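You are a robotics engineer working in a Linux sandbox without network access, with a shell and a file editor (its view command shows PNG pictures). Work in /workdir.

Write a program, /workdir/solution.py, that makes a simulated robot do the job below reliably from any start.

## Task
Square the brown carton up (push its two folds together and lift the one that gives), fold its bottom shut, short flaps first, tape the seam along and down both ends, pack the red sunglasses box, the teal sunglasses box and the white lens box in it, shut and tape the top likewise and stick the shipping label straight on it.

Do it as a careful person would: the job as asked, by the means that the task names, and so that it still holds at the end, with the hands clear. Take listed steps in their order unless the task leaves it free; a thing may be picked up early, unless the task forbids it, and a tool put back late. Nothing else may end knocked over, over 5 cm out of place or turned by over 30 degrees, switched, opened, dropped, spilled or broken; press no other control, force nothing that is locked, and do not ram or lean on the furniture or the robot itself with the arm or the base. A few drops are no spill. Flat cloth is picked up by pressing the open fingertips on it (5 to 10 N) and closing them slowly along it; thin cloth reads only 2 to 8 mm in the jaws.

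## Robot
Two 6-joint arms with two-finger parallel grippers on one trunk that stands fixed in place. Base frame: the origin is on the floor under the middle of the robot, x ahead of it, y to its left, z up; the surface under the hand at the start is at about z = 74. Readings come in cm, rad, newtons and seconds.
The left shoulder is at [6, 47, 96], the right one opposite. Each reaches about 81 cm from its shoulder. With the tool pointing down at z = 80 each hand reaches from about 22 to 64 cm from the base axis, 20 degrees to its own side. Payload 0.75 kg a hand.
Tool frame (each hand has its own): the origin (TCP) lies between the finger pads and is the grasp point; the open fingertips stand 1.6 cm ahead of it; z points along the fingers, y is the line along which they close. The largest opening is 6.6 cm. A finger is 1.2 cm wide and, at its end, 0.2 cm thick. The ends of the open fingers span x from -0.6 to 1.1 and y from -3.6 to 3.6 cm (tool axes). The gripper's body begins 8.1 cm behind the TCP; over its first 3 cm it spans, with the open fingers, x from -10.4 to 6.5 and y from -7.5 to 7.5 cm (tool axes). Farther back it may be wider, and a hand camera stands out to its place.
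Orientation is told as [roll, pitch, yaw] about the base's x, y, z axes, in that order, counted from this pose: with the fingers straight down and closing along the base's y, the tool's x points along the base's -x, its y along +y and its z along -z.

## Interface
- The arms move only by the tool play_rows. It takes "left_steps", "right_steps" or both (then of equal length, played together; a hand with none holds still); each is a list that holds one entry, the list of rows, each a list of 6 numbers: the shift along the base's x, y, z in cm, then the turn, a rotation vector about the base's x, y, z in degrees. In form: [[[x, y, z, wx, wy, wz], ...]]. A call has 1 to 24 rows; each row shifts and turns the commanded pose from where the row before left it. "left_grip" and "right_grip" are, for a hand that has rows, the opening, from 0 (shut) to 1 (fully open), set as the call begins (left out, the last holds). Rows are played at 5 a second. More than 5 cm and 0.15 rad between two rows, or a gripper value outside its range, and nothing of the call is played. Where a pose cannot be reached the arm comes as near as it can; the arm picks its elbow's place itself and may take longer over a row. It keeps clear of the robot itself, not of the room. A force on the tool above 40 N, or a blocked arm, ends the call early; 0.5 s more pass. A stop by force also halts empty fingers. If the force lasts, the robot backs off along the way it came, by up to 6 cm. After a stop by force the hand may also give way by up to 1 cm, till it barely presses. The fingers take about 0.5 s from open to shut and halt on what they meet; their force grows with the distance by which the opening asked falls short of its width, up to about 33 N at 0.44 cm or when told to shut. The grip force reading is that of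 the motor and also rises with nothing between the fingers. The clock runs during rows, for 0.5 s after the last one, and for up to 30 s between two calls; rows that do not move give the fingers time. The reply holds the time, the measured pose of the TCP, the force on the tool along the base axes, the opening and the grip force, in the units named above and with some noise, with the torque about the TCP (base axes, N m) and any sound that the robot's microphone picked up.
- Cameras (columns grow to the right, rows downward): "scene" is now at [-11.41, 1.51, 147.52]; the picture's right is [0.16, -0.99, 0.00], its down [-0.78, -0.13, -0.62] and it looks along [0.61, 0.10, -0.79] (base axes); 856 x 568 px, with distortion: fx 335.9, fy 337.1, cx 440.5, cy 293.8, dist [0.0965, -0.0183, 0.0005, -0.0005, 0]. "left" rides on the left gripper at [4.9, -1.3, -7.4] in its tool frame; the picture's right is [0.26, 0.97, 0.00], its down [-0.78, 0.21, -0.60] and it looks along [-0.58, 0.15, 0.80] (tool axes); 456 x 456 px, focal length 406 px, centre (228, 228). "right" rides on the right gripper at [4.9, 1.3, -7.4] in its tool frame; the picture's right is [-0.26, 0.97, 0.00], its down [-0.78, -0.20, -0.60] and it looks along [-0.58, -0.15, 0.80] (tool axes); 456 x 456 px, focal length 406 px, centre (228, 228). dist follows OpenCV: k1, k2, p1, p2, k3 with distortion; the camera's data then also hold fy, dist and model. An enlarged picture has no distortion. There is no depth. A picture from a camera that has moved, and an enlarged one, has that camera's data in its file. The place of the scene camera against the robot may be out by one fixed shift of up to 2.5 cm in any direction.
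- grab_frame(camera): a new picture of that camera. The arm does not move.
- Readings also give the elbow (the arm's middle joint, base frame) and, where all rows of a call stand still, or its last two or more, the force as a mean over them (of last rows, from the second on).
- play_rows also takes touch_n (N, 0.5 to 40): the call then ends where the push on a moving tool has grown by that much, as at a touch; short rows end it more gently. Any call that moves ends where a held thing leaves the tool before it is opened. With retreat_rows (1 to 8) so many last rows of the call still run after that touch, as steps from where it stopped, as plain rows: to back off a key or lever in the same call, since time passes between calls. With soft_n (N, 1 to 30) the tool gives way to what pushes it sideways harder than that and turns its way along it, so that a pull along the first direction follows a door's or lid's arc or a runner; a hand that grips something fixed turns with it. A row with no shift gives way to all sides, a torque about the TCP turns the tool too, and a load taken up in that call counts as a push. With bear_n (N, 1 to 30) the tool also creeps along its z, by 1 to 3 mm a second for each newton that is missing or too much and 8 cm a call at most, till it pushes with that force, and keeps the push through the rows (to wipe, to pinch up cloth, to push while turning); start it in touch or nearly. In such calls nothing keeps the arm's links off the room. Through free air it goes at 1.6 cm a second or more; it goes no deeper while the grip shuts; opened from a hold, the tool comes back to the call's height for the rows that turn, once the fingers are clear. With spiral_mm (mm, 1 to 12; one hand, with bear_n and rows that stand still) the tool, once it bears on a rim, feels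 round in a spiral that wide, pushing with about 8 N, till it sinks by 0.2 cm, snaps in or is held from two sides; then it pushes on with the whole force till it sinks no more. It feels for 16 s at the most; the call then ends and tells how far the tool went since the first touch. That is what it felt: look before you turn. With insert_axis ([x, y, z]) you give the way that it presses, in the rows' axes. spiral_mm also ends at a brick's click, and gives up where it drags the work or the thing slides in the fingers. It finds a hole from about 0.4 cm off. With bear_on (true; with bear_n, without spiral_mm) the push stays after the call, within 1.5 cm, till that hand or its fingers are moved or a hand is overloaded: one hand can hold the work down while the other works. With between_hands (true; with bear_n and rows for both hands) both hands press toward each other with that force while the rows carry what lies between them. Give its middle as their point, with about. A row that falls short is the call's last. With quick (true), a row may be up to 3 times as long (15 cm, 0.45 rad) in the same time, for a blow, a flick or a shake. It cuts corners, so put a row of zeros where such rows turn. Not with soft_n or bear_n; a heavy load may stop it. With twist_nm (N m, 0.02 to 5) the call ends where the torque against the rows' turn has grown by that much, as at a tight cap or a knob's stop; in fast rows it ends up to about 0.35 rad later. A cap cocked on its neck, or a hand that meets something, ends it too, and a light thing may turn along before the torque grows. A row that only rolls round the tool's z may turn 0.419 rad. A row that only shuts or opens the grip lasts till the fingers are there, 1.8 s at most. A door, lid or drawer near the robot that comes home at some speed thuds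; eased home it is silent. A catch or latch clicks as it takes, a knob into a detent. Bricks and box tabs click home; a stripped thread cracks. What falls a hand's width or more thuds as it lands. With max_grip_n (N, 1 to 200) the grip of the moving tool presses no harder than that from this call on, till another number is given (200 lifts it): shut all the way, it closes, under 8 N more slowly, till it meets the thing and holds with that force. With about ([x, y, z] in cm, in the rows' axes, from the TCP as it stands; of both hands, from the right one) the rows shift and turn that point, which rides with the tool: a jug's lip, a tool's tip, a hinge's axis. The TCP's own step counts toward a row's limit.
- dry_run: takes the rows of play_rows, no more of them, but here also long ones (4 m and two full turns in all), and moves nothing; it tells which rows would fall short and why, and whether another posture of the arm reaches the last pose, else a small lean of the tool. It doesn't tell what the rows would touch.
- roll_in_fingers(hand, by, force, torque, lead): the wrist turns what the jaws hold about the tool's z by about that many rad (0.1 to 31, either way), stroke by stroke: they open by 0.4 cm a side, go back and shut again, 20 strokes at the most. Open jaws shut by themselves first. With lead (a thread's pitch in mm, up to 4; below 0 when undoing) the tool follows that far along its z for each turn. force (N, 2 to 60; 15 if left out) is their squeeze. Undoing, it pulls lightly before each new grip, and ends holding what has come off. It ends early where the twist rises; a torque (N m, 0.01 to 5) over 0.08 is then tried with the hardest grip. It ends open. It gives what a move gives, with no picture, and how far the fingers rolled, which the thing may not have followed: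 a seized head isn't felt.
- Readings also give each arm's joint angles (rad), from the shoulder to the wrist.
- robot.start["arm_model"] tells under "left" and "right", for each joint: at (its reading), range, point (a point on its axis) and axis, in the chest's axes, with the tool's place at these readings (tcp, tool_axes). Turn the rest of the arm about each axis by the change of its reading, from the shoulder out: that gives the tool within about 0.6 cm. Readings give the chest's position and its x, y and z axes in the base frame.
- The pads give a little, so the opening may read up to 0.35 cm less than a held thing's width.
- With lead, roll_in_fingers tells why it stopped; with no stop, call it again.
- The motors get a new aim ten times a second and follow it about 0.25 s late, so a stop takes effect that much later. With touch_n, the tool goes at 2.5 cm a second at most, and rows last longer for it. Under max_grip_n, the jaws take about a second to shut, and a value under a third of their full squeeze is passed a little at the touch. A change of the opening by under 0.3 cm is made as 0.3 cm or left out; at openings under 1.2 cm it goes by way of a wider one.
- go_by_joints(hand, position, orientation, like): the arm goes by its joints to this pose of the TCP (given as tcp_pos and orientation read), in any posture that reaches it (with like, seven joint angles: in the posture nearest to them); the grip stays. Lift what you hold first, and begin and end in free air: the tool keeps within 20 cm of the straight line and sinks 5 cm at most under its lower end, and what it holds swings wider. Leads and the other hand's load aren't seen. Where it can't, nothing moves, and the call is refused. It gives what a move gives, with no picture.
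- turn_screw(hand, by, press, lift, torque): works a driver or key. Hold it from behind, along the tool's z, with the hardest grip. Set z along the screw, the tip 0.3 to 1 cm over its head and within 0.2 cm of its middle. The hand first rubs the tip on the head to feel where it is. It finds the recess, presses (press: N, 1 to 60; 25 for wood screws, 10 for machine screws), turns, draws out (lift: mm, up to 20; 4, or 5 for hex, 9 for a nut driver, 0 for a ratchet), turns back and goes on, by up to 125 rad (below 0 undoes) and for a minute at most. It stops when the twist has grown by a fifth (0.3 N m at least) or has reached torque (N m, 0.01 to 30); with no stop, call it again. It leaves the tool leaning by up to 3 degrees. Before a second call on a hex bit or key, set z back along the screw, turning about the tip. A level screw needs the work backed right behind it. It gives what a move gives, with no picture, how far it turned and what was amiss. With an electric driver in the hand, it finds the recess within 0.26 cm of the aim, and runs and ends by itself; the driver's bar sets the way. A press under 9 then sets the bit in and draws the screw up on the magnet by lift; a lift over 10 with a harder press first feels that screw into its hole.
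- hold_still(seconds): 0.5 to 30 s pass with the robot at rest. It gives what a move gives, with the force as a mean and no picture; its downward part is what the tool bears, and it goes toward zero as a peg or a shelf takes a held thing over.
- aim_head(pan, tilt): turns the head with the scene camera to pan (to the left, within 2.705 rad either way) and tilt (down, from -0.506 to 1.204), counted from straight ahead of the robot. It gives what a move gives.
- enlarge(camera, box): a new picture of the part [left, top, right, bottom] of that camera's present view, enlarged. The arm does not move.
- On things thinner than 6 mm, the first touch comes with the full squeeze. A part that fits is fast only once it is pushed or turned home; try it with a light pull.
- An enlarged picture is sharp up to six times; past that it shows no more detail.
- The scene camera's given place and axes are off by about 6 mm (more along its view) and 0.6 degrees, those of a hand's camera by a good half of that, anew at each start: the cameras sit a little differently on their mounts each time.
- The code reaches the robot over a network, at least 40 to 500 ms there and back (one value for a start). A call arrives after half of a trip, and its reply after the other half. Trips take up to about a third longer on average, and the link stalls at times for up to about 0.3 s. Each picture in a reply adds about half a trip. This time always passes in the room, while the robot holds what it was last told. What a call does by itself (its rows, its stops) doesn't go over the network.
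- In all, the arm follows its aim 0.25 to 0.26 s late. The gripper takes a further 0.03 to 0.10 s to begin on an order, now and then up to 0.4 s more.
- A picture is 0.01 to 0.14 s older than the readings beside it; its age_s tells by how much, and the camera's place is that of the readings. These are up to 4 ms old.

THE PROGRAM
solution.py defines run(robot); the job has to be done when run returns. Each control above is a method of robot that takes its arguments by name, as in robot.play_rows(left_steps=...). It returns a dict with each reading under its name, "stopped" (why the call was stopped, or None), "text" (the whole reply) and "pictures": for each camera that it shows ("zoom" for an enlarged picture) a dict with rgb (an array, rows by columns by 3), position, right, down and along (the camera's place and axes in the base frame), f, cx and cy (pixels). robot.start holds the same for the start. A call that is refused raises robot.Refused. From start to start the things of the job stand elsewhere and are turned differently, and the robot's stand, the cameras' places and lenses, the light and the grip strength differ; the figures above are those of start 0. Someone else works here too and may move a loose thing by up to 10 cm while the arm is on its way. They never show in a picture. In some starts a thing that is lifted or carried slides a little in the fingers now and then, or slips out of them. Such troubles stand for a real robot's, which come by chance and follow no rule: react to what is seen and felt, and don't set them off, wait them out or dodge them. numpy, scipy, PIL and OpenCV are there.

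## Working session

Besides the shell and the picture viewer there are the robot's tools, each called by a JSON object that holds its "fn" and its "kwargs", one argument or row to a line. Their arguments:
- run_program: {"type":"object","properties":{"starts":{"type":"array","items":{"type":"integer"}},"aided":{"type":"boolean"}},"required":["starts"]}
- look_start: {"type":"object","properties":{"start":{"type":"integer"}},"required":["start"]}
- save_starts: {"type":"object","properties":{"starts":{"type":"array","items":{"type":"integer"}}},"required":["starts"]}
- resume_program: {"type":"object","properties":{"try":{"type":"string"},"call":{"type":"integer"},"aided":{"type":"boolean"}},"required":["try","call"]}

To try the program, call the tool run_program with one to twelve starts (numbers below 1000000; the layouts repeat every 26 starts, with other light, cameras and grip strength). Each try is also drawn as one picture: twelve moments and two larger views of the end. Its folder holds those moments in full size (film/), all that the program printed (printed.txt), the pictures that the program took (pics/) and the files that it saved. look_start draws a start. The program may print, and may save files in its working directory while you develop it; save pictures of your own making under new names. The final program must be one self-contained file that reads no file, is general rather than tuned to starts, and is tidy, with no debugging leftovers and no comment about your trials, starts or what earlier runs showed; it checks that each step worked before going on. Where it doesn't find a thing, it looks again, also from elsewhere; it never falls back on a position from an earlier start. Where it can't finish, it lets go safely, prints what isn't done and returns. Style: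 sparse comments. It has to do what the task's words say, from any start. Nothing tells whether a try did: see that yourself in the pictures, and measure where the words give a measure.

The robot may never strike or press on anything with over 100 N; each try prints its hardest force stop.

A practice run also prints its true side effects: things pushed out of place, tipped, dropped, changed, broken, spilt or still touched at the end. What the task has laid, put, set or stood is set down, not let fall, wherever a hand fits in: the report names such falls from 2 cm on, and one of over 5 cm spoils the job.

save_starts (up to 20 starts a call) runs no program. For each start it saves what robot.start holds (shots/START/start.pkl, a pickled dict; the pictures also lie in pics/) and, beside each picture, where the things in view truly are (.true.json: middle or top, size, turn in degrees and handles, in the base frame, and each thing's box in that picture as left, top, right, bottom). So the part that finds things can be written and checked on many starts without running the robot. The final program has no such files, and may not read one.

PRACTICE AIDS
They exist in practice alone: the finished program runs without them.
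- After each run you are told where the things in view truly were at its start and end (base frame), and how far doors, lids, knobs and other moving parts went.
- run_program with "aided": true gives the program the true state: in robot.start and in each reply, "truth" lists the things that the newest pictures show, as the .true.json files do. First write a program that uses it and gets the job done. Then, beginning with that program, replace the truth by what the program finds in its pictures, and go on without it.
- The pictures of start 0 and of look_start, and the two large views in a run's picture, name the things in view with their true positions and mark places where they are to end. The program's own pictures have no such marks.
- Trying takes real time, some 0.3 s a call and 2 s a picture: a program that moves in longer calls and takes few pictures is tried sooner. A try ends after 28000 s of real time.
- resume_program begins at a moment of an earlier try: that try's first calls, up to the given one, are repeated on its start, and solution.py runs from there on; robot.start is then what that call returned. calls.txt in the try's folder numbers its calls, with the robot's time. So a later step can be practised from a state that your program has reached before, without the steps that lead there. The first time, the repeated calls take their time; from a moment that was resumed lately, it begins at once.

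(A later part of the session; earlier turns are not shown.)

View /workdir/tmp/m.png

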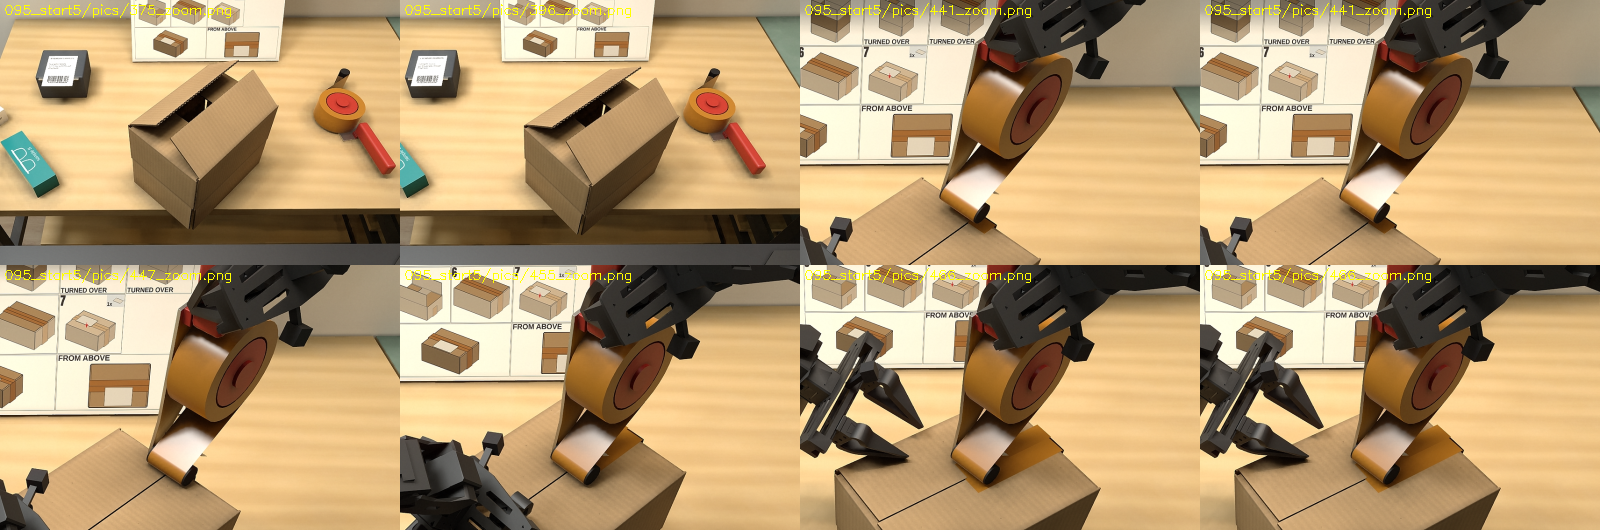

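```bash
cd /workdir && wc -l src/*.py dev/*.py
```

```text
   440 src/10_core.py
   208 src/20_things.py
   234 src/30_sight.py
   271 src/40_eye.py
   633 src/50_job.py
   149 src/60_tape.py
    70 src/70_label.py
   186 src/80_run.py
   139 src/base.py
    15 dev/d1.py
    29 dev/d2.py
    23 dev/gun.py
     1 dev/last2.py
   104 dev/log.py
    13 dev/t1.py
    28 dev/t10.py
     7 dev/t11.py
    18 dev/t12.py
    22 dev/t13.py
     5 dev/t14.py
    17 dev/t2.py
     8 dev/t3.py
    32 dev/t4.py
    22 dev/t5.py
     9 dev/t6.py
    24 dev/t7.py
     8 dev/t8.py
    17 dev/t9.py
   234 dev/truth.py
    38 dev/x.py
     7 dev/y.py
  3011 total
```

```bash
cd /workdir && cat src/80_run.py src/60_tape.py
```

```text
    # ------------------------------------------------------------ the steps: each looks, does what is missing and tells when all is done

    def showings(self, side, view):
        """Varied poses in which the shut fingertips stand out against the table, in an order that is quick to go through."""
        dice, found = np.random.default_rng(0), []
        blocks = self.around() + [block((50, 0, TABLE), np.eye(3), (70, 200, 19))]
        dark = ndimage.maximum_filter(blur(view.colour("black"), 1), int(7 * view.pixels_per_cm(vec(40, 0, TABLE))))
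        for _ in range(4000):
            p = dice.uniform((24, -60, 86), (50, 25, 102))
            ray, z = unit(p - view.origin), leaning(dice.uniform(-180, 180), dice.uniform(10, 90))[:, 2]
            behind = view.on_plane(view.project(p), TABLE)
            if abs(z @ ray) > cos(45) or view.at(dark, p) > 0.7 or behind[0] > self.near + 46 or not 4 < self.edge - behind[1] < 116:
                continue
            for pose in (tip(p, tool(z, k * np.cross(z, ray))) for k in (1, -1)):
                balls, q = arm_balls(side, *pose)[6:], postures(side, *pose)[0][0]
                d = balls[:, :3] - p
                hiding = (d @ ray < 0) & (np.linalg.norm(np.cross(d, ray), axis=1) < balls[:, 3] + 2.5)
                if not hiding.any() and margin(side, [pose], q)[0] > 20 and merit(side, [pose], blocks, floor=1.5) > 1.5:
                    found.append((q[3], pose))
                    break
            if len(found) == 14:
                break
        return [pose for _, pose in sorted(found, key=lambda f: f[0])], blocks

    def calibrate(self):
        rig = self.rig
        rig.state = rig.robot.aim_head(pan=0.0, tilt=0.9)
        self.rest()
        self.near, self.edge = self.eye.table()
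        view = self.eye.scene()
        for side in SIDES:
            poses, blocks = self.showings(side, view)
            for pose in poses:
                try:
                    rig.travel(side, [pose], blocks, 0)
                except NoWay:
                    continue
                self.eye.fingertips(side)
            self.rest(side)
        if min(sum(s[0] == side for s in self.eye.sightings) for side in SIDES) < 5:
            raise Trouble("the fingertips aren't to be seen")
        self.eye.calibrate()
        self.near, self.edge = self.eye.table()
        return True

    def look(self):
        self.rest()
        mishaps = [Carton.lying(PLACE, -90, 90 if self.taped else 20, self.taped > 0), station(ON_BOTTOM if self.taped else ON_FLAPS)]
        self.carton = self.eye.carton(self.carton or Carton.lying(PLACE, -90, 2), self.seen + mishaps[:1 + len(self.seen)])
        self.seen = [self.carton]
        return self.carton

    def off(self, goal):
        K = self.carton
        return norm(level(K.middle - goal.middle, 0)) + abs(wrap(K.yaw - goal.yaw, 180)) / 4

    def prepare(self):
        K = self.look()
        self.find_gun()
        self.find_label()
        self.find_boxes()
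        goal = self.flat_spot()
        if self.make_room(goal):
            return False
        if norm(level(goal.centre - K.middle, 0)) < 1:
            return True
        self.shift_flat(goal)

    def stand(self):
        K = self.look()
        if K.up[2] > 0.5:
            return True
        if K.corner < 65:
            self.open_up(0.33)
            self.carton = K = self.eye.carton(self.carton)
        if K.corner >= 14:
            self.stand_up([Carton(vec(max(38, self.near + 13), y, ON_FLAPS), heading(yaw), corner=45) for y, yaw in ((-5, -62), (-7, -50), (-2, -76), (-5, -76))])

    def shut(self):
        K = self.look()
        goal, cramped, self.cramped = station(K.middle[2]), self.cramped, False
        short, long = ([K.flaps[kind, k] for k in (-1, 1)] for kind in ("short", "long"))
        if K.lies:
            self.turn_over() if self.taped else self.stand()
        elif max(short) < 20 and (abs(K.corner - 90) > 4 or self.off(goal) > 3.5 - 2 * cramped):
            self.square(goal)
        elif self.off(goal) > 7 - 5 * cramped:
            self.shift(goal)
        elif min(short) < 22:
            self.fold()
        elif min(short) < 66 and max(long) < 25 and self.done.count("tuck") < 2:
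            self.tuck(134 if K.middle[2] == ON_FLAPS else 127)
        elif min(long) < 25 and "press" not in self.done:
            self.bend_long([k for k in (-1, 1) if K.flaps["long", k] < 25], max(long) < 25)
        elif self.done.count("press") < 1 + (min(long) < 42):
            self.press_long()
        else:
            return True

    def tape(self):
        K = self.look()
        stroke, cramped, self.cramped = Stroke(self.eye, K), self.cramped, False
        found, goal = self.tape_seen(stroke), Carton(level(PLACE - (1, 2, 0), K.middle[2]), heading(SEAM - 2))
        if found.all():
            self.taped += 1
            return True
        if found[:12].sum() < 4:
            if K.sealed:
                K.flaps = dict(zip(FLAPS, (86.0, 86.0, 55.0, 55.0)))
                return False
            if self.off(goal) > 2 and (cramped or roomiest("right", stroke.path())[0] < 10):
                return self.shift(goal)
        self.take_gun()
        self.lay_tape(stroke)
        self.return_gun()

    def turn_over(self):
        K, P = self.look(), self.packing_place
        if K.middle[2] == ON_BOTTOM:
            return True
        if K.middle[2] == ON_FLAPS:
            return self.tip_over()
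        W = station(ON_BOTTOM)
        self.stand_up([Carton(P.middle + t * (W.middle - P.middle), heading(P.yaw + t * wrap(W.yaw - P.yaw, 180))) for t in (0, 0.3, 0.6, 1)])

    def fill(self):
        K = self.look()
        if self.off(self.packing_place) > 3 and len(self.packed) < len(BOXES):
            return self.square(self.packing_place)
        if set(BOXES) - set(self.items):
            self.packed = self.eye.inside(self.peek("left", K.middle, far=28), K)
            self.rest()
        missing = [name for name in BOXES if name not in self.packed]
        if not missing:
            return True
        self.find_boxes()
        try:
            self.pack(missing[0], LANES[missing[0]])
        except NoWay:
            if missing[0] not in self.items:
                raise
            self.park(missing[0], self.work_zones())

    def stick(self):
        K = self.look()
        label = self.eye.label_on(K)
        if label:
            self.rub_label(label)
            return True
        self.find_label()
        goal = self.label_place(-1)
        self.lay_label(goal, self.take_label(self.label, goal))

    def let_go(self):
        """Puts down what the hands hold and takes them away."""
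        rig = self.rig
        if "gun" not in self.items and rig.gap("right") > 1:
            rig.nudge("right", 8 * EZ, speed=5)
            self.return_gun()
        for side in SIDES:
            rig.grip(side, max(3.0, min(OPEN, rig.gap(side) + 2)))
            rig.load[side] = np.zeros((0, 4))
        self.rest()

    def persist(self, step, rounds):
        troubles = 0
        for _ in range(rounds):
            try:
                mark(self, step.__name__)
                if step():
                    return self.done.clear()
            except (Trouble, self.rig.robot.Refused) as trouble:
                print("%s: %s" % (step.__name__, trouble))
                note("TROUBLE", self.rig.robot.n, trouble)
                troubles, self.cramped = troubles + 1, isinstance(trouble, NoWay)
                if troubles > TROUBLES:
                    raise
                self.let_go()
        raise Trouble("it doesn't come right")

    def steps(self):
        return [("find the hands in the camera's view", self.calibrate, 2), ("make room for the work", self.prepare, 12), ("square the carton up", self.stand, 6),
                ("fold the bottom shut", self.shut, 14), ("tape the bottom", self.tape, 12),
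                ("turn the carton over", self.turn_over, 6), ("pack the boxes", self.fill, 14),
                ("fold the top shut", self.shut, 14), ("tape the top", self.tape, 12), ("stick the label on", self.stick, 6)]

    # ------------------------------------------------------------ the tape

    def take_gun(self):
        rig = self.rig
        self.find_gun()
        gun, options = self.items["gun"], []
        for twist in range(-12, 13, 4):
            at = gun.at(*GUN_GRIP), turn(EZ, twist) @ gun.axes @ GUN_TAKEN
            options.append((abs(twist) / 25, [shifted(at, z * EZ) for z in (15, 9, 0)]))
        path = self.plan("right", options, self.around("gun"), 4.6)
        self.enter("right", path[1:], 4.6)
        down, hub = self.reach_down("right", path[2], 7), self.eye.hub(self.eye.zoom(gun.centre, 20))
        if down and (hub is None or norm(level(hub - gun.at(*GUN_PARTS[1][0]), 0)) < 1.2):
            rig.settle("right", path[2][0])
            rig.grip("right", 0, max_grip_n=200)
            note("gap gun", rig.gap("right"))
        if abs(rig.gap("right") - GUN_HANDLE[1]) > 0.7:
            rig.grip("right", 4.6)
            rig.nudge("right", 9 * EZ, speed=4)
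            raise Trouble("the tape gun isn't where it was")
        self.gun_place = self.items.pop("gun"), rig.aim["right"]
        rig.nudge("right", 15 * EZ, speed=4)
        middle, axes = gun_in_hand(GUN_HOLD)
        rig.load["right"] = np.c_[middle + GUN_BALLS[:, :3] @ axes.T, GUN_BALLS[:, 3]]

    def return_gun(self):
        rig, (gun, at) = self.rig, self.gun_place
        self.enter("right", [shifted(at, 15 * EZ), at])
        rig.move({"right": shifted(at, 6 * EZ)}, speed=4)
        rig.move({"right": at}, speed=2)
        self.eye.show("gun down", gun.centre, 16)
        rig.grip("right", 4.6)
        rig.load["right"], self.items["gun"] = np.zeros((0, 4)), gun
        rig.nudge("right", 10 * EZ, speed=4)

    def hold_seam(self, stroke):
        """Presses both long flaps shut with the left fingers, near the end that is taped last."""
        rig, (way, across, _) = self.rig, stroke.axes.T
        gun = np.vstack([rig.balls("right", stroke.pose(x, 0, 1, stroke.TOP), 2.2) for x in (-13, -7, -2)])
        options = []
        for lean, q, x in product((20, 30, 40, 50), (1, -1), (7, 8.5, 10)):
            R = tool(-cos(lean) * EZ - sin(lean) * way, q * across)
            options.append((lean / 60 + (x - 7) / 6, [tip(stroke.place(x, 0, z), R) for z in (9, 3, 0)]))
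        hold = self.plan("left", options, self.around("carton"), OPEN, [gun])
        self.enter("left", hold, OPEN)
        rig.move({"left": hold[1]}, speed=5)
        rig.move({"left": shifted(hold[2], 0.5 * EZ)}, speed=3, gaps={"left": 4.0})
        rig.move({"left": shifted(hold[2], -2.2 * EZ)}, speed=3, gaps={"left": 3.0})
        self.carton.flaps = dict.fromkeys(FLAPS, 89.0)

    def beside(self, stroke):
        """The left hand's way to hold the carton down beside the seam."""
        rig, (way, across, _) = self.rig, stroke.axes.T
        gun = np.vstack([rig.balls("right", pose) for pose in stroke.path()[3:]])
        options = []
        for lean, aside, q, x in product((20, 30, 40, 50), range(-30, 31, 15), (1, -1), (-3, 0, 3, 6)):
            R = tool(-cos(lean) * EZ + sin(lean) * across + sin(aside) * way, q * way)
            options.append((lean / 80 + abs(aside) / 60, [tip(stroke.place(x, -6.3, z), R) for z in (5, 0)]))
        return self.plan("left", options, self.around("carton"), 4.0, [gun])

    def lay_tape(self, stroke):
        """Rolls up one end, along the seam and down the other end."""
        rig, beside, end = self.rig, self.beside(stroke), stroke.END
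        self.hold_seam(stroke)
        self.enter("right", stroke.path())
        stroke.look()
        stroke.go(-end - 2, stroke.DOWN)
        stroke.wall(1, -0.2, 1.2, 2.2, 3.2)
        stroke.go(-10.6, 2.3, stroke.TOP)
        for x in (-10.8, -10.8, -11.3, -8, -5.5, -3):
            stroke.along(x)
        self.carton.flaps = dict.fromkeys(FLAPS, 90.0)
        rig.nudge("left", 4 * EZ + 2 * stroke.axes[:, 0], speed=5)
        self.enter("left", beside, 4.0)
        rig.move({"left": shifted(beside[1], -1.6 * EZ)}, speed=4)
        for x in (0, 3, 6, 9, 11, 11.5):
            stroke.along(x)
        stroke.step(0, 4.5)
        stroke.go(end + 1.8, 2, stroke.NEAR)
        stroke.go(end + 1.5, -2, stroke.NEAR)
        stroke.wall(-1, -1, stroke.DOWN)
        stroke.step(2.5, 0)
        stroke.step(0, 14)
        self.eye.show("taped", stroke.origin, 20)
        rig.nudge("left", 6 * EZ, speed=6)
        self.rest("left")
        rig.move({"right": [stroke.pose(x, 0, 9, rise) for x, rise in ((8, 45), (0, 70), (-12, 90))]}, speed=10, turning=20)

    def tape_seen(self, stroke):
        """Where there is tape: along the seam, and down the ends."""
        way, across, _ = stroke.axes.T
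        view, end = self.eye.zoom(stroke.origin, 20), Carton.LONG + Carton.BOARD
        found = self.eye.tape_on(view, [stroke.place(x, 0, 0) for x in range(-11, 12, 2)] + [stroke.place(end, 0, -z) for z in (1, 3)], across)
        if found.all():
            view = self.peek("right", stroke.place(-end, 0, -2), unit(EZ - way), 24)
            found = np.r_[found, self.eye.tape_on(view, [stroke.place(-end, 0, -z) for z in (1, 3)], across)]
        note("tape", found.astype(int))
        return found

    # ------------------------------------------------------------ moving the shut carton

    def clasp(self, steps, swings):
        """Takes the carton by its ends, between two finger pads, and carries it through the steps.

        Each gives the point between the pads, the carton's turn about the upright and the part of the hands' roll."""
        K, rig, ends = self.carton, self.rig, self.ends("short")
        axis = np.cross(EZ, K.b * np.sign(K.b[0]))

        def options(side):
            _, u, _ = K.hinge(*ends[side])
            for first, swing, q in product(range(-60, 16, 15), swings, (1, -1)):
                R = tool(sin(50) * u - cos(50) * EZ, q * (cos(50) * u + sin(50) * EZ))
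                path = []
                for p, yaw, part in steps:
                    S = turn(EZ, yaw) @ turn(axis, first + part * swing) @ R
                    path.append(tip(p - 12.36 * turn(EZ, yaw) @ u + OPEN / 2 * q * S[:, 1], S))
                ready = shifted(path[0], -2.5 * u)
                cost = (swings[0] - swing) / 50 + abs(first + 0.4 * swings[0]) / 100
                yield cost, [shifted(ready, 5 * EZ), ready] + path + [shifted(path[-1], -3 * turn(EZ, yaw) @ u)], u, (first, swing, q)

        plan = self.pair(options, self.around("carton"), OPEN)
        paths, inward = ({s: plan[s][i] for s in SIDES} for i in (0, 1))
        self.approach(paths, OPEN)
        rig.move({s: paths[s][1] for s in SIDES}, speed=6)
        for s in SIDES:
            rig.settle(s, paths[s][1][0])
        spans = []
        while len(spans) < 3 or spans[-3] - spans[-1] > 0.5 or spans[-1] > 2.5:
            if len(spans) > 10:
                raise Trouble("the carton isn't between the hands")
            rig.move({s: shifted(rig.aim[s], (0.5 if spans else 1.5) * inward[s]) for s in SIDES}, speed=3)
            spans.append(sum((paths[s][2][0] - rig.pose(s)[0]) @ inward[s] for s in SIDES))
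        lag = {s: rig.aim[s][0] - paths[s][2][0] for s in SIDES}
        for i, (_, yaw, _) in enumerate(steps[1:] + steps[-1:]):
            rig.move({s: shifted(paths[s][3 + i], turn(EZ, yaw) @ lag[s]) for s in SIDES}, speed=4, turning=15)
            self.eye.show("clasp %d" % i, K.middle, 24)
        rig.move({s: shifted(rig.aim[s], 7 * EZ) for s in SIDES})

    def tip_over(self):
        """Lifts the carton by a top corner of each end and rolls it onto its side."""
        K = self.carton
        away = K.b * np.sign(K.b[0])
        axis, edge = np.cross(EZ, away), level(PLACE - 9.6 * away, TABLE)
        start = K.top - 6.3 * away - 2.3 * EZ
        over = [edge + turn(axis, t - 90) @ (16.8 * away + 15.2 * EZ) for t in (32, 45, 60, 76, 90)]
        steps = [(start, 0), (start + 4 * EZ, 0.25), (level((start + over[0]) / 2, over[0][2] + 1.5), 0.6), (over[0] + 1.5 * EZ, 1)] + [(p, 1) for p in over[1:]]
        self.clasp([(p, 0, part) for p, part in steps], (75, 60, 45, 30))
        self.carton = Carton.lying(edge + 13.6 * away, azimuth(away) - 90, 90, True)
```

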